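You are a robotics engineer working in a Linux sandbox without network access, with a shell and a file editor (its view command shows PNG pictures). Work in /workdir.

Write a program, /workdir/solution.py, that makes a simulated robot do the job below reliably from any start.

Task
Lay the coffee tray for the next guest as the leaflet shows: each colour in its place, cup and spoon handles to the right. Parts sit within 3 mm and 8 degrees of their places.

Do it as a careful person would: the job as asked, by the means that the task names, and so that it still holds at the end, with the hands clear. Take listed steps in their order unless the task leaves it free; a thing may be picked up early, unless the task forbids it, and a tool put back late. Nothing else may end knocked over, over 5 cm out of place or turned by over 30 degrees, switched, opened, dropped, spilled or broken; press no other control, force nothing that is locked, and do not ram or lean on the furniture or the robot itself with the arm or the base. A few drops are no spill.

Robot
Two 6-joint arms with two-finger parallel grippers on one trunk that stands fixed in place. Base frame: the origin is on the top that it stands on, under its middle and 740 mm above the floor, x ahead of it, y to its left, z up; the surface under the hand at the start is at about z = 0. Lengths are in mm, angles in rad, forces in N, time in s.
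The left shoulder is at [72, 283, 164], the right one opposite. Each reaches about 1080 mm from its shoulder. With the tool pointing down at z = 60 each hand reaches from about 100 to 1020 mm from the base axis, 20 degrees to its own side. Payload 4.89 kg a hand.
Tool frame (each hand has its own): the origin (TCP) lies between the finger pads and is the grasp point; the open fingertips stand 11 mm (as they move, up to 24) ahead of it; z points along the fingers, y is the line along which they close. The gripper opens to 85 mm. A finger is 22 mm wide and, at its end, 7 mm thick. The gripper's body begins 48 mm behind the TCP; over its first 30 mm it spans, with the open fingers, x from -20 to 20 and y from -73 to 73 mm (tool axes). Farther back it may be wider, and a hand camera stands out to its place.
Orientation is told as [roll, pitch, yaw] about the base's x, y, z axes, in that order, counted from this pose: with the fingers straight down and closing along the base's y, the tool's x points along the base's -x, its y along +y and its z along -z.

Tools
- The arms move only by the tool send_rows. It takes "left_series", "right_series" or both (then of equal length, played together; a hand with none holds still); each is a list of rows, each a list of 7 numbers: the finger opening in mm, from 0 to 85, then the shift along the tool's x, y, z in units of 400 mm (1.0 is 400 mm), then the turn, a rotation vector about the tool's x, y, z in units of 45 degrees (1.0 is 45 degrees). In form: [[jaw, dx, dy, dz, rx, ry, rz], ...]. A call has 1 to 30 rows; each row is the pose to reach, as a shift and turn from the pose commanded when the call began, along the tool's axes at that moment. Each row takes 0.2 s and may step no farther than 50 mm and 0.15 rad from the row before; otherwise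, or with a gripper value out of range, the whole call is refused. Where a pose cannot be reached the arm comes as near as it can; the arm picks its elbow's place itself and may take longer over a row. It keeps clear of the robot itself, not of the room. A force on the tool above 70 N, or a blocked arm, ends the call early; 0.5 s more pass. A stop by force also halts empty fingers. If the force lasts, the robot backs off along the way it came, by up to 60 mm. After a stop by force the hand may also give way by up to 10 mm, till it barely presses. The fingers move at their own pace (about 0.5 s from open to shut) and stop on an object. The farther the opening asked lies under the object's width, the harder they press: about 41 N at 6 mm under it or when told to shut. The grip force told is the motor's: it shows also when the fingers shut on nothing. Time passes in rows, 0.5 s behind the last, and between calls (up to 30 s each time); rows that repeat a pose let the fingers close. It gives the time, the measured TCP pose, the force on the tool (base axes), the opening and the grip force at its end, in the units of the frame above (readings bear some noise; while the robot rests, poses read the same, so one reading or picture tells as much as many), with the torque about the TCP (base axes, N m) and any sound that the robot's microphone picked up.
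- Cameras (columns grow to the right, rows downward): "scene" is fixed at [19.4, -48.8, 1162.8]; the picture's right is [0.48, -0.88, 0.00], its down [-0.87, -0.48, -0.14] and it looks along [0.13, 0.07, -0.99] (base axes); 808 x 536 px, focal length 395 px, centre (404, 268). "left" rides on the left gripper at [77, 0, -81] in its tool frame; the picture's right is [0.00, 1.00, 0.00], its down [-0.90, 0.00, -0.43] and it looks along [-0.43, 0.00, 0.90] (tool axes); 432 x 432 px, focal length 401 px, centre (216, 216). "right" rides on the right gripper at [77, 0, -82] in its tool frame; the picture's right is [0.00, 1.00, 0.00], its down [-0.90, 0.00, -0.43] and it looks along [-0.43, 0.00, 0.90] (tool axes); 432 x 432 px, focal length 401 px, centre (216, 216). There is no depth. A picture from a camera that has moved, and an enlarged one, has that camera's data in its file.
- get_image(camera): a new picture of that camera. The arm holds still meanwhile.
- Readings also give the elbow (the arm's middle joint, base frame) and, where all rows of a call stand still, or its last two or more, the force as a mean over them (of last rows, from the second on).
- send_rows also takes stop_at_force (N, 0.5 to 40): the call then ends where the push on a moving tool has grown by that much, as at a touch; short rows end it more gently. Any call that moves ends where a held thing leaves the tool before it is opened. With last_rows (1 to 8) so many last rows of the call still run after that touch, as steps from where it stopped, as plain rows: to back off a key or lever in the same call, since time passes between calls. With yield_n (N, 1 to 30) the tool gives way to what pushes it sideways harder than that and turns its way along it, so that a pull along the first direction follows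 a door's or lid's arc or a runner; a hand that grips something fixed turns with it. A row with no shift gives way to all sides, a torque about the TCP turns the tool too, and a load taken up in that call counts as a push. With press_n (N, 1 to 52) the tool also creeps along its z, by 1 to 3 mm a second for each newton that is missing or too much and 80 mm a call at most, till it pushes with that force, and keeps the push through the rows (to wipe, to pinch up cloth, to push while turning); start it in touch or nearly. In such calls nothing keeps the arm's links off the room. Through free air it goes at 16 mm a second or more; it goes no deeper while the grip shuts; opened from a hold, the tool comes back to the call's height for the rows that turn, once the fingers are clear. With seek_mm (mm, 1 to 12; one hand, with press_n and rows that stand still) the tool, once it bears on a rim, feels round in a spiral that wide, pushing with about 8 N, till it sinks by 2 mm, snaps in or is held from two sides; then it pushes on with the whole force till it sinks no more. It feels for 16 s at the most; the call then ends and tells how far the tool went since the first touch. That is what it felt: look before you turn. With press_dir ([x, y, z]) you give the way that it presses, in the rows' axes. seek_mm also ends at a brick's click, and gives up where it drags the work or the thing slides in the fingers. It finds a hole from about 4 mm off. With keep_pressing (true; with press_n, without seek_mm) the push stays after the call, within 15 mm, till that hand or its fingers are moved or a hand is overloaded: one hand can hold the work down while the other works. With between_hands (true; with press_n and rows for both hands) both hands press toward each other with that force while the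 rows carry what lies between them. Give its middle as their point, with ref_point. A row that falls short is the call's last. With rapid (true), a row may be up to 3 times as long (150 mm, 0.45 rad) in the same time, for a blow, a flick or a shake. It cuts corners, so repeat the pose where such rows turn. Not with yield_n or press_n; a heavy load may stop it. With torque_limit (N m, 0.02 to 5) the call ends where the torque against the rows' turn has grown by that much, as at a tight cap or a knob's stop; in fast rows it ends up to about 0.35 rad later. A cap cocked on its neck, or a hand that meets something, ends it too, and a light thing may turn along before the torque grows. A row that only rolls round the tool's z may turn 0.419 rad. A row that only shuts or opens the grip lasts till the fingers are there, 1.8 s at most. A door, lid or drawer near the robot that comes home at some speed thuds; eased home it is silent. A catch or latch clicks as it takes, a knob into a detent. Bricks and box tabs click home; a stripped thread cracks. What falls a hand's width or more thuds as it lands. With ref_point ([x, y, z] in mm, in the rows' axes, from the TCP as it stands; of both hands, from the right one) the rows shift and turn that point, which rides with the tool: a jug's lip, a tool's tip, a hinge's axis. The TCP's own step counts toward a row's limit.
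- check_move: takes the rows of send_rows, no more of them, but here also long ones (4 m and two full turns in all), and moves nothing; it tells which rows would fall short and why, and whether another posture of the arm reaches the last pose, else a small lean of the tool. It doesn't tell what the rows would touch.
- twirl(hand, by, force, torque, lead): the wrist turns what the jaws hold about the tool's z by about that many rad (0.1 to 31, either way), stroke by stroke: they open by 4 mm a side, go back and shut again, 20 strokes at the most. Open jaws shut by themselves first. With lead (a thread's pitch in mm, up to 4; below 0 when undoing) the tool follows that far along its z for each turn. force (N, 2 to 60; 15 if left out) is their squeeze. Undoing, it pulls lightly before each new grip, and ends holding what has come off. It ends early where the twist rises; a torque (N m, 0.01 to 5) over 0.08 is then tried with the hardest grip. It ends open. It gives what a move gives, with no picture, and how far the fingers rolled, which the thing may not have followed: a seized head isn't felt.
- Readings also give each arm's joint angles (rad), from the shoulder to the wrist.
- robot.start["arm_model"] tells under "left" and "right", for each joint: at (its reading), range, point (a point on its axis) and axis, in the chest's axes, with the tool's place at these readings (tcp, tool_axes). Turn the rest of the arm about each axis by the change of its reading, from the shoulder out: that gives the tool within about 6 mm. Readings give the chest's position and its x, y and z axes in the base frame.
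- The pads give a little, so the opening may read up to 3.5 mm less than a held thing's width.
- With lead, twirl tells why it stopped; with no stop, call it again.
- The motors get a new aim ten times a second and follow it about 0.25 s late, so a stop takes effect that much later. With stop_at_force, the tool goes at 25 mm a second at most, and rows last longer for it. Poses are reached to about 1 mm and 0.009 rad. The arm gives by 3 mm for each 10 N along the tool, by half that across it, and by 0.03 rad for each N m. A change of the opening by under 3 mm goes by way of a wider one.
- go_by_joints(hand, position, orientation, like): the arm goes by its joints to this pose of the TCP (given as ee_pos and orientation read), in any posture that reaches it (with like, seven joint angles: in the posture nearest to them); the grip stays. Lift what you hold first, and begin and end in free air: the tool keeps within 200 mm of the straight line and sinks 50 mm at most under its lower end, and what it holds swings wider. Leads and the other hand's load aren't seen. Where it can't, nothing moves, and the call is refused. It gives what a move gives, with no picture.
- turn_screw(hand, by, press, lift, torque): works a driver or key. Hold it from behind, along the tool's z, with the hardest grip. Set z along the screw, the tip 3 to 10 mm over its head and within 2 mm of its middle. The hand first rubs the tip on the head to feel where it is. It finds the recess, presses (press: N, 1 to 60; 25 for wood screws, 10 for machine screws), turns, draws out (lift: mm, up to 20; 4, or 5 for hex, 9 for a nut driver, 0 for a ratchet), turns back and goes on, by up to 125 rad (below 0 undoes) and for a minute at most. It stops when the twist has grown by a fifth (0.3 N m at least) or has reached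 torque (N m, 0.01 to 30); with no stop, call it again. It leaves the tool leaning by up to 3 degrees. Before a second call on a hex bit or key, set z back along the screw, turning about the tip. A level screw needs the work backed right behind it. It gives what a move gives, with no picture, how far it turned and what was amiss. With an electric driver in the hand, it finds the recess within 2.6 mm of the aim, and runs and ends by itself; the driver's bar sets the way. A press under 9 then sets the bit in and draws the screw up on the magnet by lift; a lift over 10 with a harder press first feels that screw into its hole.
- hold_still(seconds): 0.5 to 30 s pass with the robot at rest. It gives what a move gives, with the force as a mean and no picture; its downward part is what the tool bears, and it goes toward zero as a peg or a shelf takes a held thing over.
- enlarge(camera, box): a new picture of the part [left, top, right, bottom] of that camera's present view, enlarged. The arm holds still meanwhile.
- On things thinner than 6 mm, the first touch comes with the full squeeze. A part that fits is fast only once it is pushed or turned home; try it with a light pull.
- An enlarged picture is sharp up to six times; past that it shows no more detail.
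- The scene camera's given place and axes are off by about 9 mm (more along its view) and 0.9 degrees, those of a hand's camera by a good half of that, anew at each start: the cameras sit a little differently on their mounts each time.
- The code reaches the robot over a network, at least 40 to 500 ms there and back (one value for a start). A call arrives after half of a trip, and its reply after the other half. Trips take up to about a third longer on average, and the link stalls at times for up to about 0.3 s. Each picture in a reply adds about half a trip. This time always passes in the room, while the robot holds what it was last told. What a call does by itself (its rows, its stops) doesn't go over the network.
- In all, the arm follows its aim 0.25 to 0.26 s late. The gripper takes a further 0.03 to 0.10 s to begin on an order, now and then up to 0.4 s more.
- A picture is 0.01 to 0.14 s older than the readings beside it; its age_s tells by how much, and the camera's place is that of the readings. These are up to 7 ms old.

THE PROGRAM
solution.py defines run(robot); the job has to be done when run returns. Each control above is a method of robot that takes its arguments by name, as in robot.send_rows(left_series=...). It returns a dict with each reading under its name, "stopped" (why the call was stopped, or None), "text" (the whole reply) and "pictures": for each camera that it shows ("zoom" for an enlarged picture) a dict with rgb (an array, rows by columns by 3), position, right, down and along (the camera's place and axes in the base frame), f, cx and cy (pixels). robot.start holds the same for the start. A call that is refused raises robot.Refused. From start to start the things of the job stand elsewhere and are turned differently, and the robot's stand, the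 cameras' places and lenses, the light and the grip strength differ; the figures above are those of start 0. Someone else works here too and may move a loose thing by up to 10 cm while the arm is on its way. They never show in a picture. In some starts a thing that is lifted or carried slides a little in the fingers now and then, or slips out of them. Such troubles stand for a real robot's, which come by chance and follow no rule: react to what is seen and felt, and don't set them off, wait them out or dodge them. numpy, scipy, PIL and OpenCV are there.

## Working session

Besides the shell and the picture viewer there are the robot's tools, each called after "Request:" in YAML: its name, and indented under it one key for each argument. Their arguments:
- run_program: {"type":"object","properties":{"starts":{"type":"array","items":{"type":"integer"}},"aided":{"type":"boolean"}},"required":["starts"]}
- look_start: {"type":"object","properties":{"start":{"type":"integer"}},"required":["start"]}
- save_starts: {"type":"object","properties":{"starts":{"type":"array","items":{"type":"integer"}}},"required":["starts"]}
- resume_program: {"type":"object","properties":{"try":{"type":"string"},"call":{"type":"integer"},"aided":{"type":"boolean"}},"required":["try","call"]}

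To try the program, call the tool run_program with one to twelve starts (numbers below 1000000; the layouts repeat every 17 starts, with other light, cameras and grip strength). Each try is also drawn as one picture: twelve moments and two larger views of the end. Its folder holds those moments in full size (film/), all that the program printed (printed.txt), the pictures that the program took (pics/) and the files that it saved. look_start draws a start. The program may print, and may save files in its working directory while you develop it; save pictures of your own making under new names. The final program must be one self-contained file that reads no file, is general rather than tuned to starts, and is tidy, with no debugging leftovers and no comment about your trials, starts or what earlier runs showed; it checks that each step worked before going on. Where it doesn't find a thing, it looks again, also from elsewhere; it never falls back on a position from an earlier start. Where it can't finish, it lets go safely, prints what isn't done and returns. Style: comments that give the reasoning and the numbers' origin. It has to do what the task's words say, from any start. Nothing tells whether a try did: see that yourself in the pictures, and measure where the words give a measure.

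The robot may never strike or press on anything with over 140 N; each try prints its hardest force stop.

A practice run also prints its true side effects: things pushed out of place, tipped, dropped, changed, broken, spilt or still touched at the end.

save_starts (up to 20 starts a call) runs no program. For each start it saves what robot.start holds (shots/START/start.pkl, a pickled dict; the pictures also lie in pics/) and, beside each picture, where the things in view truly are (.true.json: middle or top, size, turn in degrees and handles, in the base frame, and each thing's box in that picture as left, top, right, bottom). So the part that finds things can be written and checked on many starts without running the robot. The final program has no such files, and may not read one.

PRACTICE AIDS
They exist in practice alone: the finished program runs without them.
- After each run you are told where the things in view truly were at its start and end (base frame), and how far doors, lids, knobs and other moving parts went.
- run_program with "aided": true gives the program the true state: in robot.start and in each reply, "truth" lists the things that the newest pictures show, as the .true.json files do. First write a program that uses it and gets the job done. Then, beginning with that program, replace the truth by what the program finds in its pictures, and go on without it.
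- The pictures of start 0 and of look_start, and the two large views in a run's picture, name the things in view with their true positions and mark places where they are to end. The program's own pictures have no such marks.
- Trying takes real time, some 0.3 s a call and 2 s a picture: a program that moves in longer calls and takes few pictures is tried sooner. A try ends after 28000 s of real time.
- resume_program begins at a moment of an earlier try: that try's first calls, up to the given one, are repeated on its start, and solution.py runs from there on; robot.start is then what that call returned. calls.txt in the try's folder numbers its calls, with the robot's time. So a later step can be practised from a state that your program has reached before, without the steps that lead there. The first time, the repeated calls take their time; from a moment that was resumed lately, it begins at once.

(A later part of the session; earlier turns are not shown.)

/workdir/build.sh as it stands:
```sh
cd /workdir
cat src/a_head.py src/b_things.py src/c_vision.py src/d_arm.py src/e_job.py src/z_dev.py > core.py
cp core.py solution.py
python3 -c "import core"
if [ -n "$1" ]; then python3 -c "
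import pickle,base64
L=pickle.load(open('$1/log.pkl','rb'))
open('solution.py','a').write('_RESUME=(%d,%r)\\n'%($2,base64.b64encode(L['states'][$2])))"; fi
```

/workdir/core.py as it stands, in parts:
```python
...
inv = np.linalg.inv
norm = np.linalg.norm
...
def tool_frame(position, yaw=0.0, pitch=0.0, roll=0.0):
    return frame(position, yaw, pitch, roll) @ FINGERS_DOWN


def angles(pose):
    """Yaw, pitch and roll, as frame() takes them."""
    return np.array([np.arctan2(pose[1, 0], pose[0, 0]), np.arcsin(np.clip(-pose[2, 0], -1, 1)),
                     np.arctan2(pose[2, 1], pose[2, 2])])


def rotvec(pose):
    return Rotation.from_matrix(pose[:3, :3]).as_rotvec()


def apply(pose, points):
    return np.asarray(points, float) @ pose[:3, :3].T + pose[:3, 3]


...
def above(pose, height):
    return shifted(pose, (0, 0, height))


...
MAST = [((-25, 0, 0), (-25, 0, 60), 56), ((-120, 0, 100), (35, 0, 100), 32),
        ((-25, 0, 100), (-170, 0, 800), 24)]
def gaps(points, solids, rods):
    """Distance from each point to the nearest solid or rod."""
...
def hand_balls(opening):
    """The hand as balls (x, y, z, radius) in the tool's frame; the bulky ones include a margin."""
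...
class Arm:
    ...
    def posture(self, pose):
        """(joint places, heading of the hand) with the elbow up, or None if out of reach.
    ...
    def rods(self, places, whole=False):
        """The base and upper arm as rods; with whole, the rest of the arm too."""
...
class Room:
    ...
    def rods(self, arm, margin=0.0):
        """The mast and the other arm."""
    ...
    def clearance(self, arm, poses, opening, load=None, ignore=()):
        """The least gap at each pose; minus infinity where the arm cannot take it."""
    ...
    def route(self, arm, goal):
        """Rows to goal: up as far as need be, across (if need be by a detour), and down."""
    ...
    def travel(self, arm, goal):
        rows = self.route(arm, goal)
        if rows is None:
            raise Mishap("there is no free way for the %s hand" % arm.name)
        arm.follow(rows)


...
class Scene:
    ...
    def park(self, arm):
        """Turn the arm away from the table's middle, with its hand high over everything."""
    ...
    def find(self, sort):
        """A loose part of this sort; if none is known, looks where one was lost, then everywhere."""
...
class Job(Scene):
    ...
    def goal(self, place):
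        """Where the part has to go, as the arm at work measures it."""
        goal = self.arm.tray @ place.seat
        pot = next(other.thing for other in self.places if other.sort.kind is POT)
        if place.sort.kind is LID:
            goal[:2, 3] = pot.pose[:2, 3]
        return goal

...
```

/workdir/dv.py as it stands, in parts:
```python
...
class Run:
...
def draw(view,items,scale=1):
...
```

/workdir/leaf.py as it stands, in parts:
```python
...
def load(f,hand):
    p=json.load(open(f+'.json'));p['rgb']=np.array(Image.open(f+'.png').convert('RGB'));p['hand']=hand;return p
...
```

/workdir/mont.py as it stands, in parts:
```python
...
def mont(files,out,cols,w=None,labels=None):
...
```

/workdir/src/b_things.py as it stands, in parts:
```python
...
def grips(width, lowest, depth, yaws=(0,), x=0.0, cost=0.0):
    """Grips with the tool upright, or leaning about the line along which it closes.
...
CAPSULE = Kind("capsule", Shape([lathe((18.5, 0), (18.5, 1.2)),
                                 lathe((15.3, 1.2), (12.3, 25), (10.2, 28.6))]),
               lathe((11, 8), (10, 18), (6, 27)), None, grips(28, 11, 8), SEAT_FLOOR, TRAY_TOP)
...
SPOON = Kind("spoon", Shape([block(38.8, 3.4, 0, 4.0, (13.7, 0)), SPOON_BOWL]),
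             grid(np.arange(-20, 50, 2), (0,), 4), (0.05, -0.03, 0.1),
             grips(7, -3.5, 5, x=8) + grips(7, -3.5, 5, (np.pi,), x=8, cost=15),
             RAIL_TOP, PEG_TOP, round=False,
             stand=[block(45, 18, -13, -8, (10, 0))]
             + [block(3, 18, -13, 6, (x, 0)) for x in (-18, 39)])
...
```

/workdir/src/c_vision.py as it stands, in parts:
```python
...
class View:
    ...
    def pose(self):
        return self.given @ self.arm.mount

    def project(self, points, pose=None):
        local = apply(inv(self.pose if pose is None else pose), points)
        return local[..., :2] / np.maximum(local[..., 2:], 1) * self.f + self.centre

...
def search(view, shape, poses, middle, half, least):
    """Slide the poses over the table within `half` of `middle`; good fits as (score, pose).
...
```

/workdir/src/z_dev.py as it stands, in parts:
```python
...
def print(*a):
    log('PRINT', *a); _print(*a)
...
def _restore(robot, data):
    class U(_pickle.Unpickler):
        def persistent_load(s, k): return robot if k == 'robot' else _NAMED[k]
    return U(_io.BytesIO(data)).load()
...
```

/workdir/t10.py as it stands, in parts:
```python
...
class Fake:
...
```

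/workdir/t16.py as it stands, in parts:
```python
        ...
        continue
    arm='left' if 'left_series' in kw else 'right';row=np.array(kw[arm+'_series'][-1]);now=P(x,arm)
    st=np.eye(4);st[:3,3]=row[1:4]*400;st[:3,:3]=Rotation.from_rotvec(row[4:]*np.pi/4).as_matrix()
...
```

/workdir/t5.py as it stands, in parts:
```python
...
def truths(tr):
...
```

```bash
cd /workdir && cat > sm.py <<'E'
import sys,re
# notable events of a run: whole blocks of the places that had trouble, up to N lines
N=int(sys.argv[1])
for d in sys.argv[2:]:
    L=[l.rstrip() for l in open(d+'/dev.txt') if 'checkpoint' not in l and ' SAYS [\'the ' not in l and 'it sank and bears' not in l]
    blocks=[[]]
    for l in L:
        if ' == ' in l: blocks.append([])
        blocks[-1].append(l)
    print('#####',d,'setup ends',blocks[0][-1].split()[0] if blocks[0] else '', '| seeks',sum(' seek ' in l for l in L))
    for b in blocks:
        t='\n'.join(b)
        slid=any(re.search(r'held \d+ \S+ \[([^\]]*)\]',l) and max(abs(float(x)) for x in re.search(r'held \d+ \S+ \[([^\]]*)\]',l).group(1).split())>.01 for l in b)
        if re.search('MISHAP|NOT FOUND|Traceback|STOPPED|SAYS|refind|SOUND',t) or slid:
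            b=[re.sub(r' +',' ',l).replace('array','').replace('TRUE-est','T')[:140] for l in b]
            print('\n'.join(b[:N]));
            if len(b)>N: print('   ...',len(b)-N,'more, till',b[-1][:60])
E
python3 sm.py 24 runs/014_start2 runs/014_start3 runs/014_start4 runs/014_start5
```

```text
##### runs/014_start2 setup ends 189.1 | seeks 2
 189.1 == tea packet 1
 198.9 plan right 1.2 (([90., -0., 0.]), ([90., -0., 0.]))
 206.2 close 41 0.95 [ 377.49 -290.04 5. ] [ 0.49 -0.63] -90.2 T [0.5 0. 0.1] yaw 0.2 tilt 0
 211.5 grip 9.0 [ 1.06 -0.21 -0.4 ]
 211.5 gripped 42 0.79 [-0.31 0.85 0.28] T [ 0.2 -0.1 0.1] yaw 0.2 tilt 0
 214.2 call 84 send_rows STOPPED stopped in row 5 (right hand): the held thing left the tool; the commanded pose is now the measured one
 217.6 MISHAP stopped in row 5 (right hand): the held thing left the tool; the commanded pose is now the measured one
 219.5 seen 43 tea packet 0.77 [ 377.63 -288.56]
 219.5 plan right 3.2 (([-91., -0., 0.]), ([-90., -0., 0.]))
 230.6 close 44 0.91 [ 378.06 -287.86 5. ] [0.42 0.69] -90.4 T [-0.1 -1.1 0.1] yaw 0.4 tilt 0
 235.8 grip 9.0 [-0.54 -0.45 0.3 ]
 235.8 gripped 45 0.84 [-0.21 -0.19 -0.32] T [ 0.4 -1.2 0.1] yaw 0.3 tilt 0
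 242.8 in hand 0.84 [-0.4 0.1 0. ] -0.0 | 0.83 [-1.2 0.1 1.2] -0.0 | 0.89 [-0.9 0.1 1.2] 0.6 |
 242.8 held 46 0.84 [ 0. 0. -0.] [ 0. -0. 0.] 9.0 T [ 0.1 -1.6 -0.4] yaw 0.3 tilt 1
 242.8 tray 1.0 [0.23 0.05] -0.02
 246.3 over [-0.45 -0.16 21.2 ] [-0.18 -0.06 20.78]
 250.2 down True [-0.15 0.34 0.6 ]
 255.5 tray 0.99 [-0.08 0.09] 0.01
 255.5 laid 47 0.85 [-0.6 -0.67] -0.1 T [ 0.2 -0.8 0.1] yaw 0.1 tilt 0
 287.3 == tea packet 3
 287.3 plan right 2.8 (([90., -0., 0.]), ([90., -0., 0.]))
 292.7 close 52 0.95 [ 331.88 -289.72 5. ] [-0.37 -0.34] -90.2 T [ 1.1 -0.3 0.1] yaw 0.2 tilt 0
 298.2 grip 8.8 [-0.53 -1.02 -0. ]
 298.2 gripped 53 0.78 [0.01 0.74 0.46] T [ 0.2 -0.3 0.1] yaw 0.1 tilt 0
 304.1 in hand 0.47 [0.3 0.2 0. ] 0.0 | 0.83 [0.2 0.2 5.1] 0.0 | 0.86 [0.2 0.2 5.1] 0.2 |
 304.1 held 54 0.76 [0.17 0.21 5.06] [0. 0. 0.] 8.8 T [ 0.7 -0.1 0.5] yaw 0.1 tilt 0
 304.1 tray 0.94 [-0.27 -0.3 ] -0.05
 307.5 over [-0.4 -0.76 21.84] [-0.15 -0.29 21.01]
 311.5 down True [-0.4 -1.16 0.04]
 316.6 tray 0.99 [-0.07 -0.09] -0.02
 316.6 laid 55 0.87 [-0.84 -0.69] -0.2 T [0.5 0.2 0.1] yaw 0.3 tilt 0
 422.4 == capsule 4
 428.3 plan right 0.1 (([15., -0., 0.]), ([60., -0., 0.]))
 436.4 close 68 0.9 [ 572.73 -303.37 0. ] [0.8 0. ] -90.0 T [ 0.3 -0.6 0.7] yaw tilt 0
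 442.1 grip 27.6 [0.48 0.62 0.18]
 442.1 gripped 69 0.99 [0.38 0.51 0.42] T [ 0.4 -0.2 0.7] yaw tilt 0
 448.7 in hand 0.74 [-0.8 0.4 -0. ] -0.0 | 0.89 [-1.6 0.3 1.7] -0.0 | 0.92 [-1.4 0.3 0.3] -3.0 |
 448.7 held 70 0.82 [-1.62 0.29 1.67] [-0. -0. -0.] 27.6 T [-0.7 -1.1 1.5] yaw tilt 0
 448.7 tray 0.77 [0.24 0.01] -0.01
 452.2 over [ 0. 0.33 10.73] [ 0. 0.13 11.2 ]
 455.1 down True [ 0.6 0.53 -1.87]
 460.5 tray 0.97 [-0.03 -0.14] 0.05
 460.5 laid 71 0.91 [-0.71 -2.4 ] -0.0 T [0.4 1.9 0.2] yaw tilt 0
 460.5 MISHAP it does not sit in its place
 467.1 plan left 0.2 (([-45., -0., 0.]), ([-45., -0., 0.]))
 476.1 close 72 0.48 [369.13 22.03 9.5 ] [ 2.55 -0.09] -90.0 T [-2.1 2. 0.2] yaw tilt 0
 481.3 grip 27.4 [ 0.15 0.52 -1.12]
 481.3 gripped 73 0.38 [-0.66 -0.39 -0.36] T [-1.4 1.6 0.2] yaw tilt 0
 484.8 in hand 0.32 [-0. -0.4 -0. ] -0.0 | 0.65 [-5.2 -0.2 11. ] -0.0 | 0.73 [2.2 0.2 5.2] 6.2 |
 484.8 held 74 0.61 [2.23 0.2 5.12] [0. 6.2 0. ] 27.4 T [-0.7 0.7 4.7] yaw tilt 0
 484.8 tray 0.83 [-0.09 -0.02] 0.01
 488.1 over [-0.49 0.02 11.5 ] [-0.17 0.01 11.5 ]
 490.9 down False [ 0.61 0.12 -2.8 ]
 496.1 tray 0.98 [-0.15 0.13] -0.0
 496.1 laid 75 0.89 [-0.48 2.86] -0.0 T [ 0.9 -2.2 0.2] yaw tilt 0
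   ... 5 more, till  603.5 NOT FOUND
 603.5 == milk pot 1
 611.2 plan right 3.2 (([15., 15., 0.]), ([45., 15., 0.]))
 618.4 close 92 0.83 [ 284.12 -363.39 0. ] [ 0.12 -0.01] -90.0 T [ 0.9 -0.6 -0.3] yaw tilt 0
 623.8 grip 37.0 [ 0.6 -0.25 0.24]
 623.8 gripped 93 0.86 [-0.66 0.38 2.05] T [ 0.7 -0.4 -0.3] yaw tilt 0
 629.6 in hand 0.86 [-0.9 0.1 -0.2] -0.0 | 0.94 [ 0.1 0.5 -1.6] -0.0 | 0.91 [-2.1 0.4 -0.6] -2.7 |
 629.6 held 94 0.87 [ 0.08 0.53 -1.61] [ 0. -0. 0.] 37.0 T [ 0.4 -0.3 -2.1] yaw tilt 0
 629.6 tray 0.83 [0.05 0.11] 0.02
 633.6 over [-1.1 -0.81 10.48] [-0.44 -0.33 11.09]
 636.1 down True [ 0.4 -0.31 1.08]
 640.9 tray 0.84 [-0.16 -0. ] 0.04
 640.9 laid 95 0.99 [-0.37 -0.23] -0.0 T [ 1.1 -0.3 -0.8] yaw tilt 0
 668.8 == sugar pot
 674.7 plan left 8.1 (([-105., 37., 0.]), ([-60., 37., 0.]))
 690.6 call 304 SAYS ["left hand out of reach, approached as far as the arm can: row 5 (row 5: the arm would meet the robot's body; short by
 693.8 MISHAP the left hand fell short of its goal
 712.0 zoom 101 capsule 0.32 0.17 [ 66.42 305.95]
 718.5 zoom 103 sugar pot 0.64 0.44 [293.67 437.14]
 718.5 seen 102 sugar pot 0.44 [293.67 437.14]
 718.5 zoom 104 capsule 0.33 0.19 [370.08 431.81]
 718.5 zoom 105 capsule 0.26 0.14 [322.37 303.54]
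 726.6 seen 106 sugar pot 0.66 [246.87 416.02]
 726.6 zoom 107 capsule 0.32 0.17 [ 76.74 321.26]
 756.3 zoom 112 capsule 0.26 0.2 [ 49.92 -12.98]
 805.4 seen 118 sugar pot 0.67 [ 74.08 299.11]
 817.3 plan left 8.7 (([ 75., -30., 0.]), ([-75., -30., 0.]))
 827.8 MISHAP there is no free way for the left hand
 827.8 plan left 6.7 (([30., 30., 0.]), ([-60., 30., 0.]))
 833.8 close 121 0.0 [246.87 416.02 0. ] [0. 0.] -90.0 T [-171.9 -117. 0.2] yaw tilt 0
 837.4 MISHAP it is not where it was seen
 837.4 plan left 3.3 (([-0., 15., 0.]), ([-60., 15., 0.]))
 842.3 close 122 0.0 [293.67 437.14 0. ] [0. 0.] -90.0 T [-218.7 -138.1 0.2] yaw tilt 0
 846.0 MISHAP it is not where it was seen
 875.9 == cup 2
 875.9 plan left 1.9 (([-124., -0., 0.]), ([-90., -0., 0.]))
 881.2 close 127 0.72 [406.15 425.99 0. ] [ 0.37 -0.45] -123.6 T [-0.9 0.8 0.1] yaw 0.6 tilt 0
 887.2 grip 53.2 [-0.46 1.09 0.45]
 887.2 gripped 128 0.68 [-0.48 -0.02 0.17] T [-0.8 0.4 0.1] yaw 0.5 tilt 0
 895.0 in hand 0.19 [-0.1 -0.2 -0.1] -0.1 | 0.75 [ 0. -0.2 14.7] -0.3 | 0.75 [-0.1 -0.2 14.8] -0.4 |
 895.0 held 129 0.68 [ 0.03 -0.16 14.69] [-0. -0.3 0. ] 53.2 T [-1.2 -0. -0. ] yaw 0.1 tilt 0
 895.0 tray 0.75 [ 0.35 -0.05] -0.01
 900.0 over [-0.1 0.7 10.81] [-0.03 0.25 11.26]
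 902.2 down True [0.5 0.9 2.51]
 907.5 tray 0.75 [-0.05 -0.44] -0.01
 907.5 laid 130 0.67 [-0.03 -0.04] -0.2 T [-0.6 -0.4 -0.4] yaw 0.2 tilt 0
 942.7 == spoon 2
 950.2 plan right inf None
 950.2 plan left inf None
 950.2 plan right inf None
 950.2 plan left inf None
 950.2 MISHAP neither hand can grip it and lay it
 950.2 plan right inf None
 950.2 plan left inf None
 950.2 plan right inf None
 950.2 plan left inf None
 950.2 MISHAP neither hand can grip it and lay it
 950.2 plan right inf None
 950.2 plan left inf None
 950.2 plan right inf None
 950.2 plan left inf None
 950.2 MISHAP neither hand can grip it and lay it
 950.2 plan right inf None
 950.2 plan left inf None
 950.2 plan right inf None
 950.2 plan left inf None
 950.2 MISHAP neither hand can grip it and lay it
 950.2 PRINT not done: ['capsule 4', 'sugar pot', 'lid', 'spoon 2']
##### runs/014_start3 setup ends 119.5 | seeks 4
 234.3 == capsule 1
 234.3 plan right 0.1 (([15., -0., 0.]), ([60., -0., 0.]))
 241.8 close 39 0.87 [ 532.57 -223.92 0. ] [-1.18 -0.37] -90.0 T [-0.6 -0.1 0.7] yaw tilt 0
 247.6 grip 28.1 [-0.25 -0.36 0.68]
 247.6 gripped 40 0.97 [ 0.39 -0.35 0.42] T [-0.6 0.3 0.7] yaw tilt 0
 254.7 in hand 0.70 [ 0.2 -0.2 0. ] 0.0 | 0.76 [-0.4 -0.4 1.3] -0.0 | 0.74 [-0.6 -0.2 1.2] -1.1 |
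 254.7 held 41 0.7 [0. 0. 0.] [-0. 0. -0.] 28.1 T [-0.6 -0.4 0.2] yaw tilt 0
 254.7 tray 0.81 [-0.04 -0.17] -0.06
 258.6 over [-0.06 -0.9 10.6 ] [-0.03 -0.36 11.14]
 260.1 down True [-0.06 -0.7 9.4 ]
 264.5 seek [-1.26 0.3 -0.5 ]
 269.9 tray 0.99 [ 0.15 -0.31] -0.1
 269.9 laid 42 0.84 [-1.73 -1.75] -0.0 T [0.4 1.5 0.2] yaw tilt 0
 269.9 MISHAP it does not sit in its place
 277.2 plan left 0.2 (([-45., -0., 0.]), ([-45., -0., 0.]))
 285.5 close 43 0.56 [368. 178.68 9.5 ] [0.39 2.14] -90.1 T [ 0. -0.7 0.2] yaw tilt 0
 291.4 grip 27.1 [ 0.22 -0.06 0.28]
 291.4 gripped 44 0.83 [0.21 0.22 0.19] T [ 0.1 -0.7 0.2] yaw tilt 0
 295.3 in hand 0.76 [-0.1 0.1 0.1] -0.0 | 0.79 [-0.4 0.1 0.6] -0.0 | 0.79 [-0.5 0.1 1.7] 3.2 |
 295.3 held 45 0.76 [-0. 0. -0.] [ 0. 0. -0.] 27.1 T [0.2 0.4 0.2] yaw tilt 0
 295.3 tray 0.61 [ 0.12 -0.92] -0.08
 299.0 over [-0.61 0.17 11.7 ] [-0.21 0.06 11.57]
 301.9 down True [0.49 0.37 0. ]
 307.2 tray 0.99 [0.14 0.28] -0.03
   ... 1 more, till  307.2 laid 46 0.93 [-0.6 -0.23] -0.0 T [0.7 0.7 0.2] yaw ti
 381.3 == capsule 4
 381.3 plan right 0.1 (([15., -0., 0.]), ([60., -0., 0.]))
 388.6 close 55 0.87 [ 520.84 -302.88 0. ] [-1.37 -0.29] -90.0 T [0.2 0.9 0.7] yaw tilt 0
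 393.9 grip 27.0 [ 0.54 -0.29 -1.22]
 393.9 gripped 56 0.99 [ 0.42 -0.69 0.52] T [0. 0.2 0.7] yaw tilt 0
 400.1 in hand 0.45 [ 1.6 -0.3 0.1] 0.0 | 0.90 [-1.3 -0.2 5.8] 0.1 | 0.91 [-1.1 -0.2 6.1] 1.8 |
 400.1 held 57 0.83 [-1.34 -0.23 5.82] [0. 0.1 0. ] 26.0 T [-0.8 -1.3 2.8] yaw tilt 0
 400.1 tray 0.84 [ 0.06 -0.32] -0.0
 403.8 over [ 1.09 0.11 11.28] [ 0.41 0.04 11.42]
 405.7 down True [0.29 0.61 6.88]
 410.0 seek [ 0.39 1.21 -3.12]
 415.5 tray 0.96 [-0.02 -0.42] 0.0
 415.5 laid 58 0.74 [-0.27 1.08] 0.0 T [-0.5 -1.2 0.2] yaw tilt 0
 631.1 == spoon 1
 631.1 plan left 4.2 (([-90., 15., 0.]), ([-90., 15., 0.]))
 637.8 close 83 0.87 [258.01 311.96 13. ] [0.39 0.18] -89.5 T [-1. 0.9 -0.5] yaw -0.5 tilt 0
 642.8 grip 7.9 [ 0.73 -0.52 -0.75]
 642.8 gripped 84 0.76 [-0.22 0.21 2.37] T [-0.4 1. 0.6] yaw 0.4 tilt 0
 649.8 in hand 0.75 [-0.3 0.6 0. ] -0.0 | 0.90 [ 0.7 0.3 -3.5] -0.1 | 0.88 [ 0.6 0.7 -2.5] -4.3 |
 649.8 held 85 0.83 [ 0.71 0.33 -3.47] [ 0. -0.1 -0. ] 7.9 T [-0.2 1.6 -3.3] yaw -0.1 tilt 0
 649.8 tray 0.89 [0.23 0.26] 0.02
 654.1 over [0.94 0.74 9.15] [0.38 0.3 8.82]
 656.3 down True [ 0.14 -0.36 2.85]
 661.3 tray 0.97 [0.3 0.32] 0.0
 661.3 laid 86 0.94 [0.53 0.44] -0.6 T [-0.7 0.4 -1. ] yaw -0.4 tilt 0
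 661.3 == spoon 2
 661.3 plan left 3.6 (([-90., -0., 0.]), ([-90., -0., 0.]))
 668.8 close 87 0.81 [293.19 312.33 13. ] [-0.32 0.53] -90.4 T [-0.2 0.5 -0.5] yaw 0.4 tilt 0
 673.9 grip 7.9 [-0.22 0.96 0.18]
 673.9 gripped 88 0.82 [-0.45 0.51 -0.03] T [-0.1 0.5 0.5] yaw 0.1 tilt 0
 681.0 in hand 0.80 [-0.1 -0.1 -0. ] -0.0 | 0.89 [ 0.6 -0.1 -0.6] 0.0 | 0.90 [ 1.2 -0.2 -5.4] -5.4 |
 681.0 held 89 0.82 [ 0.55 -0.12 -0.65] [-0. 0. -0.] 7.9 T [ 0.1 0.1 -0.8] yaw 0.1 tilt 0
 681.0 tray 0.96 [0.54 0.17] 0.03
 684.9 over [-0.71 0.36 9.24] [-0.28 0.14 8.85]
 687.2 down True [0.09 0.26 0.14]
 692.6 tray 0.98 [0.07 0.12] 0.01
 692.6 laid 90 0.94 [ 0.66 -0.38] -0.3 T [-0.8 0.2 -1. ] yaw 0.3 tilt 0
 700.3 PRINT not done: []
##### runs/014_start4 setup ends 117.7 | seeks 7
 327.1 == capsule 3
 327.1 plan right 3.8 (([60., 15., 0.]), ([90., 15., 0.]))
 334.3 close 47 0.0 [ 195.35 -312.6 0. ] [0. 0.] -90.1 T [16.6 85.6 0.7] yaw tilt 0
 337.8 MISHAP it is not where it was seen
 340.0 seen 48 capsule 0.8 [ 210.76 -228.14]
 340.0 plan right 3.6 (([45., 15., 0.]), ([90., 15., 0.]))
 347.8 close 49 0.88 [ 210.92 -227.19 0. ] [0.16 0.95] -90.3 T [1.1 0.2 0.7] yaw tilt 0
 353.4 grip 27.2 [ 0.08 -0.32 -1. ]
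 353.4 gripped 50 0.92 [0.24 0.27 0.32] T [0.8 0.5 0.7] yaw tilt 0
 359.4 in hand 0.73 [-0.8 0.2 -0.1] 0.0 | 0.79 [-1.3 0.3 1.1] -0.0 | 0.81 [-1.4 0.3 0.9] -0.6 |
 359.4 held 51 0.73 [ 0. -0. -0.] [-0. 0. 0.] 27.2 T [-0.3 0.8 0.3] yaw tilt 0
 359.4 tray 0.84 [ 0.45 -0.03] -0.27
 362.9 over [-0.39 -0.67 12.6 ] [-0.15 -0.26 11.93]
 364.5 down True [0.31 0.53 9.1 ]
 369.8 seek [ 0.61 -0.57 -0.6 ]
 374.9 tray 0.95 [ 0.32 -0.09] -0.26
 374.9 laid 52 0.93 [0.19 0.1 ] 0.0 T [ 0.5 -0.4 0.2] yaw tilt 0
 374.9 == capsule 4
 374.9 plan right 0.2 (([15., -0., 0.]), ([45., -0., 0.]))
 382.4 close 53 0.91 [ 517.07 -348.07 0. ] [ 0.15 -0.09] -90.1 T [0.9 0.1 0.7] yaw tilt 0
 388.1 grip 27.9 [-0.82 0.99 1.08]
 388.1 gripped 54 0.98 [ 0.36 -0.03 0.28] T [0.2 0.1 0.7] yaw tilt 0
 394.2 in hand 0.63 [-0.8 0.1 -0. ] -0.0 | 0.84 [-1.7 0.3 1.9] -0.0 | 0.88 [-1. 0.2 -1.1] -6.2 |
 394.2 held 55 0.77 [-1.67 0.26 1.88] [ 0. -0. -0.] 27.9 T [ 0.1 -0.6 1.7] yaw tilt 0
 394.2 tray 0.79 [0.29 0.02] -0.19
 397.9 over [-0.27 1.2 10.52] [-0.11 0.46 11.12]
 399.7 down True [-0.17 1.4 7.62]
 404.6 seek [ 0.73 0.8 -2.38]
 410.1 tray 0.97 [ 0.16 -0.11] -0.22
 410.1 laid 56 0.86 [-2.34 -1.29] 0.0 T [2.3 1. 0.2] yaw tilt 0
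 410.1 MISHAP it does not sit in its place
 410.1 plan right 0.2 (([45., -0., 0.]), ([45., -0., 0.]))
 415.1 close 57 0.5 [366.09 -28.61 9.5 ] [1.34 0.4 ] -90.2 T [0.9 0.6 0.2] yaw tilt 0
 420.3 grip 27.5 [ 1.18 -0.64 -0.92]
 420.3 gripped 58 0.75 [0.36 0.45 0.31] T [1.5 1. 0.2] yaw tilt 0
 424.0 in hand 0.70 [-1.3 -0.1 -0. ] -0.0 | 0.86 [-2.6 -0.2 2.2] -0.0 | 0.83 [-2.3 -0.1 3.9] 6.2 |
 424.0 held 59 0.79 [-2.55 -0.21 2.21] [-0. -0. 0.] 27.5 T [-0.5 -0.8 2.5] yaw tilt 0
 424.0 tray 0.8 [0.34 0.01] -0.2
 427.6 over [-1.2 0.99 12.48] [-0.4 0.33 11.83]
 429.2 down True [-0.3 1.49 7.78]
 434.5 seek [ 0.9 0.79 -2.42]
   ... 8 more, till  537.5 NOT FOUND
 772.0 == spoon 2
 772.0 plan left inf None
 780.6 plan right inf None
 780.6 plan left inf None
 780.6 plan right inf None
 780.6 MISHAP neither hand can grip it and lay it
 780.6 plan left inf None
 780.6 plan right inf None
 780.6 plan left inf None
 780.6 plan right inf None
 780.6 MISHAP neither hand can grip it and lay it
 780.6 plan left inf None
 780.6 plan right inf None
 780.6 plan left inf None
 780.6 plan right inf None
 780.6 MISHAP neither hand can grip it and lay it
 780.6 plan left inf None
 780.6 plan right inf None
 780.6 plan left inf None
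 780.6 plan right inf None
 780.6 MISHAP neither hand can grip it and lay it
 780.6 PRINT not done: ['capsule 4', 'spoon 2']
##### runs/014_start5 setup ends 140.7 | seeks 1
 236.7 == capsule 1
 236.7 plan right 0.0 (([30., -0., 0.]), ([60., -0., 0.]))
 243.6 close 48 0.93 [ 418.33 -211.85 0. ] [0.47 0.19] -90.0 T [ 0.7 -0.1 0.7] yaw tilt 0
 248.9 grip 27.6 [-2.05 0.61 -0.92]
 248.9 gripped 49 0.94 [0.26 0.43 0.2 ] T [0.1 0.4 0.7] yaw tilt 0
 255.9 in hand 0.84 [-0.6 -0.1 -0. ] -0.0 | 0.83 [-0.9 -0.2 0.4] -0.0 | 0.82 [-0.9 -0.2 0.4] -0.1 |
 255.9 held 50 0.84 [-0. 0. -0.] [ 0. -0. -0.] 27.6 T [0.1 0.7 0.1] yaw tilt 0
 255.9 tray 0.8 [0.28 0.09] 0.05
 259.5 over [-1.33 -0.29 12.2 ] [-0.53 -0.12 11.78]
 261.0 down True [-1.33 0.11 9.9 ]
 264.9 seek [-0.83 -0.59 -0.2 ]
 270.1 tray 1.0 [ 0.22 -0.16] 0.04
 270.1 laid 51 0.68 [-2.69 0.21] 0.0 T [ 2.2 -0.2 0.2] yaw tilt 0
 270.1 MISHAP it does not sit in its place
 277.4 plan left 0.2 (([-45., -0., 0.]), ([-45., -0., 0.]))
 285.7 close 52 0.54 [366.19 180.21 9.5 ] [ 1.38 -0.01] -90.0 T [ 0.8 -0.2 0.2] yaw tilt 0
 290.9 grip 27.2 [0.06 0.35 0.18]
 290.9 gripped 53 0.45 [ 0.09 -0.11 0.07] T [ 0.5 -0.5 0.2] yaw tilt 0
 294.6 in hand 0.80 [-0.1 -0.2 0.1] -0.0 | 0.83 [-0.3 -0.2 0.5] -0.1 | 0.84 [-0.4 -0.2 0.1] -1.6 |
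 294.6 held 54 0.8 [ 0. -0. 0.] [ 0. -0. -0.] 27.2 T [ 0.8 -1. -0.6] yaw tilt 1
 294.6 tray 0.71 [-0.03 0.02] -0.04
 298.3 over [ 0.26 0.36 11.9 ] [ 0.09 0.13 11.64]
 301.2 down True [ 0.36 -0.34 0.3 ]
 306.4 tray 0.99 [-0.16 -0.31] 0.05
   ... 1 more, till  306.4 laid 55 0.95 [-0.93 -1.1 ] -0.0 T [2.3 0.3 0.2] yaw t
 375.2 == capsule 4
 375.2 plan right 6.9 (([75., 30., 0.]), ([90., 30., 0.]))
 382.3 close 64 0.95 [ 136.87 -306.49 0. ] [ 0.4 -0.16] -90.0 T [ 0.1 -0.5 0.7] yaw tilt 0
 387.9 grip 27.3 [-0.48 -0.48 0.74]
 387.9 gripped 65 0.79 [0.2 0.07 0.3 ] T [ 0.6 -0.3 0.7] yaw tilt 0
 394.9 in hand 0.72 [-0.8 -0.2 -0.1] -0.0 | 0.79 [-4.4 -0.2 5.9] -0.0 | 0.75 [-4.8 -0.2 6.5] -3.0 |
 394.9 held 66 0.72 [-4.41 -0.17 5.89] [ 0. -0. -0.] 27.3 T [-0.5 -1.1 7.1] yaw tilt 0
 394.9 tray 0.95 [0.24 0.04] 0.08
 398.2 over [-0.64 0.25 11.6 ] [-0.24 0.09 11.54]
 401.0 down False [ 0.56 0.75 -1.6 ]
 406.1 tray 0.88 [-0.02 -0.12] 0.1
 406.1 laid 67 0.81 [-0.48 -2.3 ] 0.0 T [0.9 2.3 0.2] yaw tilt 0
 634.4 == spoon 2
 642.0 plan right inf None
 642.0 plan left inf None
 642.0 plan right inf None
 642.0 plan left inf None
 642.0 MISHAP neither hand can grip it and lay it
 642.0 plan right inf None
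 642.0 plan left inf None
 642.0 plan right inf None
 642.0 plan left inf None
 642.0 MISHAP neither hand can grip it and lay it
 642.0 plan right inf None
 642.0 plan left inf None
 642.0 plan right inf None
 642.0 plan left inf None
 642.0 MISHAP neither hand can grip it and lay it
 642.0 plan right inf None
 642.0 plan left inf None
 642.0 plan right inf None
 642.0 plan left inf None
 642.0 MISHAP neither hand can grip it and lay it
 642.0 PRINT not done: ['spoon 2']
```

```bash
cd /workdir && cat > t26.py <<'E'
from t5 import *
ims=[]
for d,ii in (('014_start2',(71,75)),('014_start3',(42,58)),('014_start4',(56,52)),('014_start5',(51,67))):
    r=Run('runs/'+d)
    for i in ii:
        V=r.V(i);T=[p for k,p in truths(r.views[i]['truth']) if k is CAPSULE]
        p=min(T,key=lambda p:norm(V.project(p[:3,3])-216));V.level=18
        im=draw(V,[(CAPSULE.shape,p,'')],3);c=(V.project(apply(p,(0,0,14)))*3).astype(int)
        ims.append(im[c[1]-150:c[1]+150,c[0]-150:c[0]+150])
mont(ims,'v/m.png',4)
E
python3 t26.py
```

```text
(no output)
```

View /workdir/v/m.png

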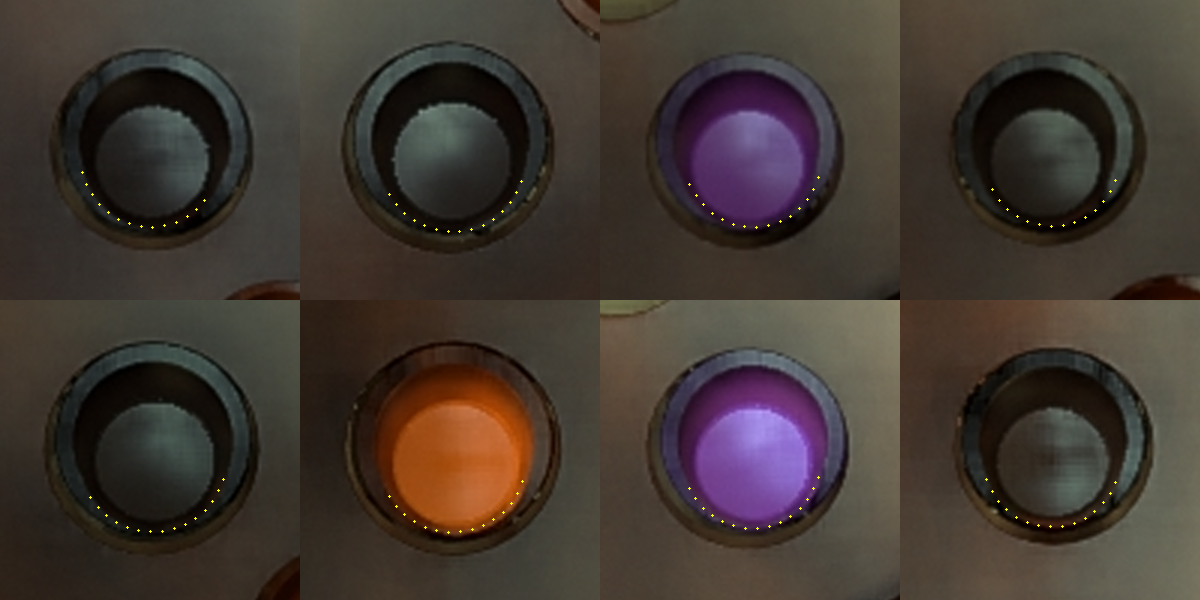

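```bash
cd /workdir && cat > ck.py <<'E'
from t10 import *
def restore(d,name):
    r=Run('runs/'+d);L=open('runs/'+d+'/dev.txt').read().split('\n')
    i=next(i for i,l in enumerate(L) if l.endswith('== '+name));n=int(L[i+1].split()[-1])
    return r,n,core._restore(r.robot,r.L['states'][n])
def why(job,arm,pose,opening,ig=()):
    room=job.room;balls=hand_balls(opening);po=arm.posture(pose)
    if not po: return 'unreachable'
    pl=po[0];hand=apply(pose,balls[:,:3]);body=np.vstack([hand,pl[1:3],np.linspace(pl[2],pl[3],6)[1:],pl[4:]]);rad=np.r_[balls[:,3],[88]*2,[58]*7]
    res=[]
    for o,g in room.solids.items():
        if o in ig: continue
        d=gaps(body,g,[])-rad;res.append((d.min().round(1),o if isinstance(o,str) else o.sort.kind.name,int(d.argmin())))
    for i,r in enumerate(room.rods(arm,30)):
        d=gaps(body,[],[r])-rad;res.append((d.min().round(1),'rod%d'%i,int(d.argmin())))
    for i,r in enumerate(arm.rods(pl)):
        d=gaps(hand,[],[r])-balls[:,3];res.append((d.min().round(1),'own%d'%i,int(d.argmin())))
    return [(float(a),b,c) for a,b,c in sorted(res)[:2]]
import builtins;print=builtins.print
E
cat > t27.py <<'E'
from ck import *
for d in ('014_start5','014_start4'):
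    r,n,job=restore(d,'spoon 2');arm=job.arm
    print([(t.sort.kind.name,t.pose[:3,3].round(),np.degrees(angles(t.pose)[0]).round(),round(t.quality,2)) for t in job.loose],len(job.room.solids['stands']))
    t=job.find(job.places[-1].sort)
    for g in SPOON.grips[:3]:
        print(why(job,arm,t.pose@g.pose,21,(t,)),why(job,arm,job.goal(job.places[-1])@g.pose,21,(t,)))
r=Run('runs/014_start2')
for n,k,kw,res in r.calls:
    if 301<=n<=305: print(n,k,len(kw.get('left_series',[])),res.get('left_ee_pos'),res.get('left_orientation'),res.get('left_joint angles'),[l for l in res['text'].split('\n') if 'reach' in l])
E
python3 t27.py; grep "seen" runs/014_start5/dev.txt | grep spoon
```

```text
[('spoon', array([ 516., -195.,   13.]), np.float64(-85.0), np.float64(0.51))] 9
[(-8.4, 'leaflet', 30), (4.8, 'stands', 6)] [(5.3, 'tray', 6), (10.1, 'spoon', 24)]
[(-7.9, 'leaflet', 22), (5.5, 'stands', 6)] [(6.0, 'tray', 6), (10.1, 'spoon', 24)]
[(-8.0, 'leaflet', 30), (5.5, 'stands', 14)] [(6.0, 'tray', 14), (10.2, 'spoon', 28)]
[('spoon', array([491., 162.,  13.]), np.float64(-86.0), np.float64(0.4))] 9
[(-9.4, 'leaflet', 30), (-0.0, 'tray', 16)] [(5.3, 'tray', 6), (11.5, 'spoon', 32)]
[(-8.9, 'leaflet', 22), (1.1, 'tray', 15)] [(6.0, 'tray', 6), (11.5, 'spoon', 32)]
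[(-9.0, 'leaflet', 30), (-0.3, 'tray', 16)] [(6.0, 'tray', 14), (11.5, 'spoon', 32)]
301 send_rows 0 [192.9, 818.2, 451.3] [0.003, -0.002, 1.243] [-1.573, -0.185, 0.0, 1.468, 1.286, 1.574, -0.33] []
302 send_rows 30 [74.3, 295.6, 452.4] [0.002, 0.644, -1.834] [1.133, -0.525, 0.0, 1.665, 0.62, 1.97, -0.595] []
303 send_rows 11 [69.5, 294.6, 109.1] [0.0, 0.646, -1.832] [1.152, -0.487, 0.0, 2.555, 1.536, 1.96, -0.574] []
304 send_rows 7 [72.6, 295.9, 88.3] [0.0, 0.646, -1.832] [1.138, -0.449, 0.0, 2.601, 1.627, 1.967, -0.588] ["left hand out of reach, approached as far as the arm can: row 5 (row 5: the arm would meet the robot's body; short by 5.0 mm and 0.0 rad)"]
305 send_rows 2 [72.6, 295.9, 88.3] [0.0, 0.646, -1.832] [1.138, -0.449, 0.0, 2.601, 1.627, 1.967, -0.588] []
 109.3    seen 22 spoon 0.51 [ 516.19 -194.67]
 140.7    seen 34 spoon 0.58 [255.87 311.36]
```

```bash
cd /workdir && cp core.py solution.py && cat >> solution.py <<'E'

def run(robot):
    job = Job(robot); out = []
    arm = job.arms[0]
    job.park(job.arms[1])
    job.room.travel(arm, tool_frame((300, 250, 330), -0.6))
    rng = np.random.default_rng(0); shown = 0
    while len(out) < 330:
        b = rng.uniform(-2.2, 0.3); r = rng.uniform(105, 200)
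        if len(out) % 4 == 3: pos = np.array([rng.uniform(20, 140), rng.uniform(-110, 170), rng.uniform(25, 50)])
        else: pos = np.array([60 + r * np.cos(b), 420 + r * np.sin(b), rng.uniform(25, 50)])
        pose = tool_frame(pos, rng.uniform(-np.pi, np.pi), np.radians(rng.choice([0, 15, 30, 37, 45, 60]) * rng.choice([-1, 1])))
        arm.opening = float(rng.choice([42, 64]))
        c = job.room.clearance(arm, [pose, above(pose, 70)], arm.opening)
        if c.min() < -6: continue
        rows = job.room.route(arm, above(pose, 70))
        if rows is None:
            out.append((pose, arm.opening, c, None, None)); continue
        rows = [rows[int(i)] for i in np.linspace(0, len(rows) - 1, min(len(rows), 26))] + [above(pose, h) for h in (45, 20, 0)]
        try:
            res = robot.check_move(left_series=[[arm.opening, *(s[:3, 3] / 400), *(rotvec(s) / (np.pi / 4))] for s in (inv(arm.aim) @ p for p in rows)])
        except robot.Refused as e:
            res = {'text': 'REFUSED %s' % e}
        out.append((pose, arm.opening, c, rows, res))
    _pickle.dump((out, robot.start), open('probe.pkl', 'wb'))
E
```

```text
(no output)
```

Request:
run_program:
  starts: [2]
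  aided: true

```text
start 2: the program ran to its end; ended at 157 s after 322 calls; force stops 0; side effects: none; picture: runs/015_start2/film.png
truly, at the start (base frame, mm): tea packet middle [378.0, -290.0, 38.0], turned -90.0 degrees; tea packet middle [423.0, -290.0, 38.0], turned -90.0 degrees; tea packet middle [333.0, -290.0, 38.0], turned -90.0 degrees; coffee capsule middle [419.0, -428.0, 15.0], turned 133.0 degrees; coffee capsule middle [92.0, -209.0, 15.0], turned -143.0 degrees; coffee capsule middle [165.0, 100.0, 15.0], turned -138.0 degrees; coffee capsule middle [573.0, -304.0, 15.0], turned -171.0 degrees; milk pot middle [285.0, -364.0, 14.0], turned 129.0 degrees; sugar pot middle [75.0, 299.0, 22.0], turned 38.0 degrees; sugar pot lid middle [263.0, 449.0, 14.0], turned -103.0 degrees; espresso cup middle [363.0, 282.0, 28.0], turned -86.0 degrees; espresso cup middle [400.0, 417.0, 28.0], turned -123.0 degrees; espresso spoon middle [257.0, 313.0, 15.0], turned -90.0 degrees; espresso spoon middle [293.0, 313.0, 15.0], turned -90.0 degrees; leaflet middle [629.0, -14.0, 133.0], turned -88.0 degrees; coffee tray middle [356.0, 40.0, 19.0], turned -90.0 degrees
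truly, at the end (base frame, mm): tea packet middle [423.0, -290.0, 38.0], turned -90.0 degrees; coffee capsule middle [419.0, -428.0, 15.0], turned 133.0 degrees; coffee capsule middle [92.0, -209.0, 15.0], turned -143.0 degrees; coffee capsule middle [165.0, 100.0, 15.0], turned -138.0 degrees; coffee capsule middle [573.0, -304.0, 15.0], turned -171.0 degrees; milk pot middle [285.0, -364.0, 14.0], turned 129.0 degrees; sugar pot middle [75.0, 299.0, 22.0], turned 38.0 degrees; sugar pot lid middle [263.0, 449.0, 14.0], turned -103.0 degrees; espresso cup middle [363.0, 282.0, 28.0], turned -86.0 degrees; espresso cup middle [400.0, 417.0, 28.0], turned -123.0 degrees; espresso spoon middle [257.0, 313.0, 15.0], turned -90.0 degrees; espresso spoon middle [293.0, 313.0, 15.0], turned -90.0 degrees; coffee tray middle [356.0, 40.0, 19.0], turned -90.0 degrees
```

```bash
cd /workdir && sh build.sh && cat > t28.py <<'E'
from ck import *
import re,collections
out,start=pickle.load(open('runs/015_start2/probe.pkl','rb'))
print(len(out),sum(o[3] is None for o in out))
c=collections.Counter(re.sub(r'[-\d.]+','#',o[4]['text'])[:330] for o in out if o[4])
for k,v in c.most_common(7): print(v,k,'\n')
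print([o[4] for o in out if o[4]][0].keys())
x=[o[4] for o in out if o[4] and 'body' in o[4]['text']][0];print({k:v for k,v in x.items()})
E
python3 t28.py
```

```text
330 10
236 every row is in reach 

22 left hand would fall short: row # (row #: the arm would meet the robot's body; short by # mm and # rad; another posture of the arm reaches the last pose) 

9 left hand would fall short: row #, # (row #: the arm would meet the robot's body; short by # mm and # rad; no clear posture reaches the last pose from here; it does with the tool turned by [#, #, #] rad about the base axes) 

7 left hand would fall short: row #, #, #, #, #, # (row #: the arm would meet the robot's body; short by # mm and # rad; another posture of the arm reaches the last pose) 

7 left hand would fall short: row #, #, # (row #: the arm would meet the robot's body; short by # mm and # rad; no clear posture reaches the last pose from here; it does with the tool turned by [#, #, #] rad about the base axes) 

5 left hand would fall short: row #, #, #, #, #, #, # (row #: the arm would meet the robot's body; short by # mm and # rad; another posture of the arm reaches the last pose) 

5 left hand would fall short: row #, #, #, #, #, #, #, # (row #: the arm would meet the robot's body; short by # mm and # rad; another posture of the arm reaches the last pose) 

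dict_keys(['stopped', 'text', 'every row is in reach', 'truth', 'pictures'])
{'stopped': None, 'text': "left hand would fall short: row 20, 22, 23, 24, 25, 26, 27, 28, 29 (row 20: the arm would meet the robot's body; short by 6.0 mm and 4.416 rad; no clear posture reaches the last pose from here; it does with the tool turned by [0.192, 0.087, -0.157] rad about the base axes)", 'left hand would fall short': "row 20, 22, 23, 24, 25, 26, 27, 28, 29 (row 20: the arm would meet the robot's body; short by 6.0 mm and 4.416 rad; no clear posture reaches the last pose from here; it does with the tool turned by [0.192, 0.087, -0.157] rad about the base axes)", 'truth': [{'name': 'tea packet', 'centre': [378.0, -290.0, 38.0], 'size': [56.0, 9.0, 66.0], 'yaw': -90.0, 'tilt': 0, 'foot_top_z': [5.0, 71.0]}, {'name': 'tea packet', 'centre': [423.0, -290.0, 38.0], 'size': [56.0, 9.0, 66.0], 'yaw': -90.0, 'tilt': 0, 'foot_top_z': [5.0, 71.0]}, {'name': 'tea packet', 'centre': [333.0, -290.0, 38.0], 'size': [56.0, 9.0, 66.0], 'yaw': -90.0, 'tilt': 0, 'foot_top_z': [5.0, 71.0]}, {'name': 'coffee capsule', 'centre': [419.0, -428.0, 15.0], 'size': [37.0, 37.0, 29.0], 'yaw': 133.0, 'tilt': 0, 'foot_top_z': [0.0, 29.0]}, {'name': 'coffee capsule', 'centre': [92.0, -209.0, 15.0], 'size': [37.0, 37.0, 29.0], 'yaw': -143.0, 'tilt': 0, 'foot_top_z': [0.0, 29.0]}, {'name': 'coffee capsule', 'centre': [165.0, 100.0, 15.0], 'size': [37.0, 37.0, 29.0], 'yaw': -138.0, 'tilt': 0, 'foot_top_z': [0.0, 29.0]}, {'name': 'coffee capsule', 'centre': [573.0, -304.0, 15.0], 'size': [37.0, 37.0, 29.0], 'yaw': -171.0, 'tilt': 0, 'foot_top_z': [0.0, 29.0]}, {'name': 'milk pot', 'centre': [285.0, -364.0, 14.0], 'size': [38.0, 38.0, 28.0], 'yaw': 129.0, 'tilt': 0, 'foot_top_z': [0.0, 29.0]}, {'name': 'sugar pot', 'centre':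 [75.0, 299.0, 22.0], 'size': [50.0, 50.0, 44.0], 'yaw': 38.0, 'tilt': 0, 'foot_top_z': [0.0, 44.0]}, {'name': 'sugar pot lid', 'centre': [263.0, 449.0, 14.0], 'size': [51.0, 51.0, 27.0], 'yaw': -103.0, 'tilt': 0, 'foot_top_z': [0.0, 27.0]}, {'name': 'espresso cup', 'centre': [363.0, 282.0, 28.0], 'size': [77.0, 54.0, 56.0], 'yaw': -86.0, 'tilt': 0, 'foot_top_z': [0.0, 56.0]}, {'name': 'espresso cup', 'centre': [400.0, 417.0, 28.0], 'size': [77.0, 54.0, 56.0], 'yaw': -123.0, 'tilt': 0, 'foot_top_z': [0.0, 56.0]}, {'name': 'espresso spoon', 'centre': [257.0, 313.0, 15.0], 'size': [106.0, 19.0, 6.0], 'yaw': -90.0, 'tilt': 0, 'foot_top_z': [12.0, 19.0]}, {'name': 'espresso spoon', 'centre': [293.0, 313.0, 15.0], 'size': [106.0, 19.0, 6.0], 'yaw': -90.0, 'tilt': 0, 'foot_top_z': [12.0, 19.0]}, {'name': 'coffee tray', 'centre': [356.0, 40.0, 19.0], 'size': [370.0, 230.0, 37.0], 'yaw': -90.0, 'tilt': 0, 'foot_top_z': [0.0, 37.0]}], 'pictures': {}}
```

```bash
cd /workdir && cat > t28.py <<'E'
from ck import *
import re,collections
out,start=pickle.load(open('runs/015_start2/probe.pkl','rb'))
rb=Fake(start);job=Job(rb);arm=job.arms[0]
def feats(pose,op):
    po=arm.posture(pose)
    if not po: return None
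    pl=po[0];b=hand_balls(op);H=apply(pose,b[:,:3]);f={}
    parts={'cam':(H[:2],b[:2,3]),'body':(H[2:6],b[2:6,3]),'tip':(H[6:][b[6:,3]<6],b[6:,3][b[6:,3]<6]),'knuckle':(H[6:][b[6:,3]>6],b[6:,3][b[6:,3]>6]),
      'w3':(pl[5:6],58),'w2':(pl[4:5],58),'w1':(pl[3:4],58),'fore':(np.linspace(pl[2],pl[3],8)[2:-1],58),'elbow':(pl[1:3],88)}
    R=dict(zip(('base','shoulder','upper'),arm.rods(pl)));R.update(zip(('foot','plate','pole'),MAST));R['fore']=(pl[2],pl[3],50)
    for n,(P,r) in parts.items():
        for m,rod in R.items():
            if n in('fore','elbow') and m in('upper','fore','shoulder') or n[0]=='w' and m=='fore': continue
            f[n+'-'+m]=(gaps(P,[],[rod])-r).min()
    return f
ok=[];bad=[]
for pose,op,c,rows,res in out:
    if not res: continue
    t=res['text'];m=re.search(r'\(row (\d+): ([^;]*); short by ([\d.]+) mm and ([\d.]+)',t)
    k=int(m.group(1))-1 if m else len(rows)
    ok+=[feats(p,op) for p in rows[:k]]
    if m: bad.append((feats(rows[k],op),m.group(2),float(m.group(3)),float(m.group(4)),k,len(rows),rows[k]))
ok=[f for f in ok if f];lo={k:min(f[k] for f in ok) for k in ok[0]}
print({k:round(float(v)) for k,v in lo.items() if v<45})
cnt=collections.defaultdict(list)
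for f,w,mm,rad,k,n,p in bad:
    if not f: continue
    key=min(f,key=lambda k:f[k]-max(lo[k],-5) if f[k]<45 else 99)
    cnt[key].append('%.0f%s'%(f[key],'' if rad<.01 else 'r') if f[key]<45 else 'FAR(%s %s %s)'%(w[-12:],mm,rad))
for k,v in cnt.items(): print(k,round(lo[k]),len(v),' '.join(v))
E
python3 t28.py
```

```text
{'cam-base': 17, 'cam-shoulder': -1, 'cam-upper': 10, 'cam-foot': -6, 'cam-plate': -4, 'cam-pole': 17, 'cam-fore': -12, 'body-foot': 17, 'body-plate': -4, 'body-pole': 20, 'body-fore': 23, 'tip-base': 0, 'tip-shoulder': 14, 'tip-upper': 27, 'tip-foot': 9, 'tip-plate': -5, 'tip-pole': 41, 'knuckle-base': 20, 'knuckle-shoulder': 18, 'knuckle-upper': 40, 'knuckle-foot': 21, 'knuckle-plate': 1, 'knuckle-pole': 39, 'knuckle-fore': 39, 'w3-foot': 25, 'w3-plate': 9, 'w3-pole': -2, 'w2-shoulder': 30, 'w2-upper': 28, 'w2-pole': 7, 'w1-base': 22, 'w1-shoulder': 30, 'fore-base': 33, 'elbow-pole': 41}
knuckle-shoulder 18 13 35r 28r 37r 45r 18r 33r 35r 34r 33r 44r 18r 16r 42r
cam-base 17 20 10 FAR(he shoulder) 3.0 0.593) FAR(robot's body 8.0 4.8) FAR(robot's body 5.0 3.718) FAR(robot's body 12.0 4.381) FAR(robot's body 7.0 4.695) FAR(he shoulder) 2.0 0.436) FAR(robot's body 8.0 3.264) FAR(robot's body 6.0 4.189) FAR(robot's body 7.0 4.468) FAR(robot's body 4.0 3.264) 18 FAR(robot's body 5.0 3.648) FAR(robot's body 4.0 3.403) FAR(robot's body 6.0 4.294) FAR(robot's body 12.0 4.363) FAR(robot's body 8.0 4.695) FAR(robot's body 7.0 4.416) FAR(robot's body 5.0 3.316) FAR(robot's body 5.0 4.014)
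tip-upper 27 4 18r 24 19r 26r
knuckle-upper 40 12 42r 44r 37r 32r 27r 36r 45r 35r 39r 40r 37r 29r
knuckle-base 20 14 43 39 23 20r 20 18r 37 17r 17r 22r 24r 33 40 28r
elbow-pole 41 2 42 31r
tip-shoulder 14 2 14r 34r
body-shoulder 45 3 38r 42r 42r
cam-shoulder -1 2 -4 -4
tip-foot 9 1 11
knuckle-foot 21 2 11 15
cam-upper 10 1 8
cam-fore -12 1 -9
tip-plate -5 1 18r
tip-base 0 4 16 -0 21 19
knuckle-fore 39 1 34r
w3-pole -2 1 5
```

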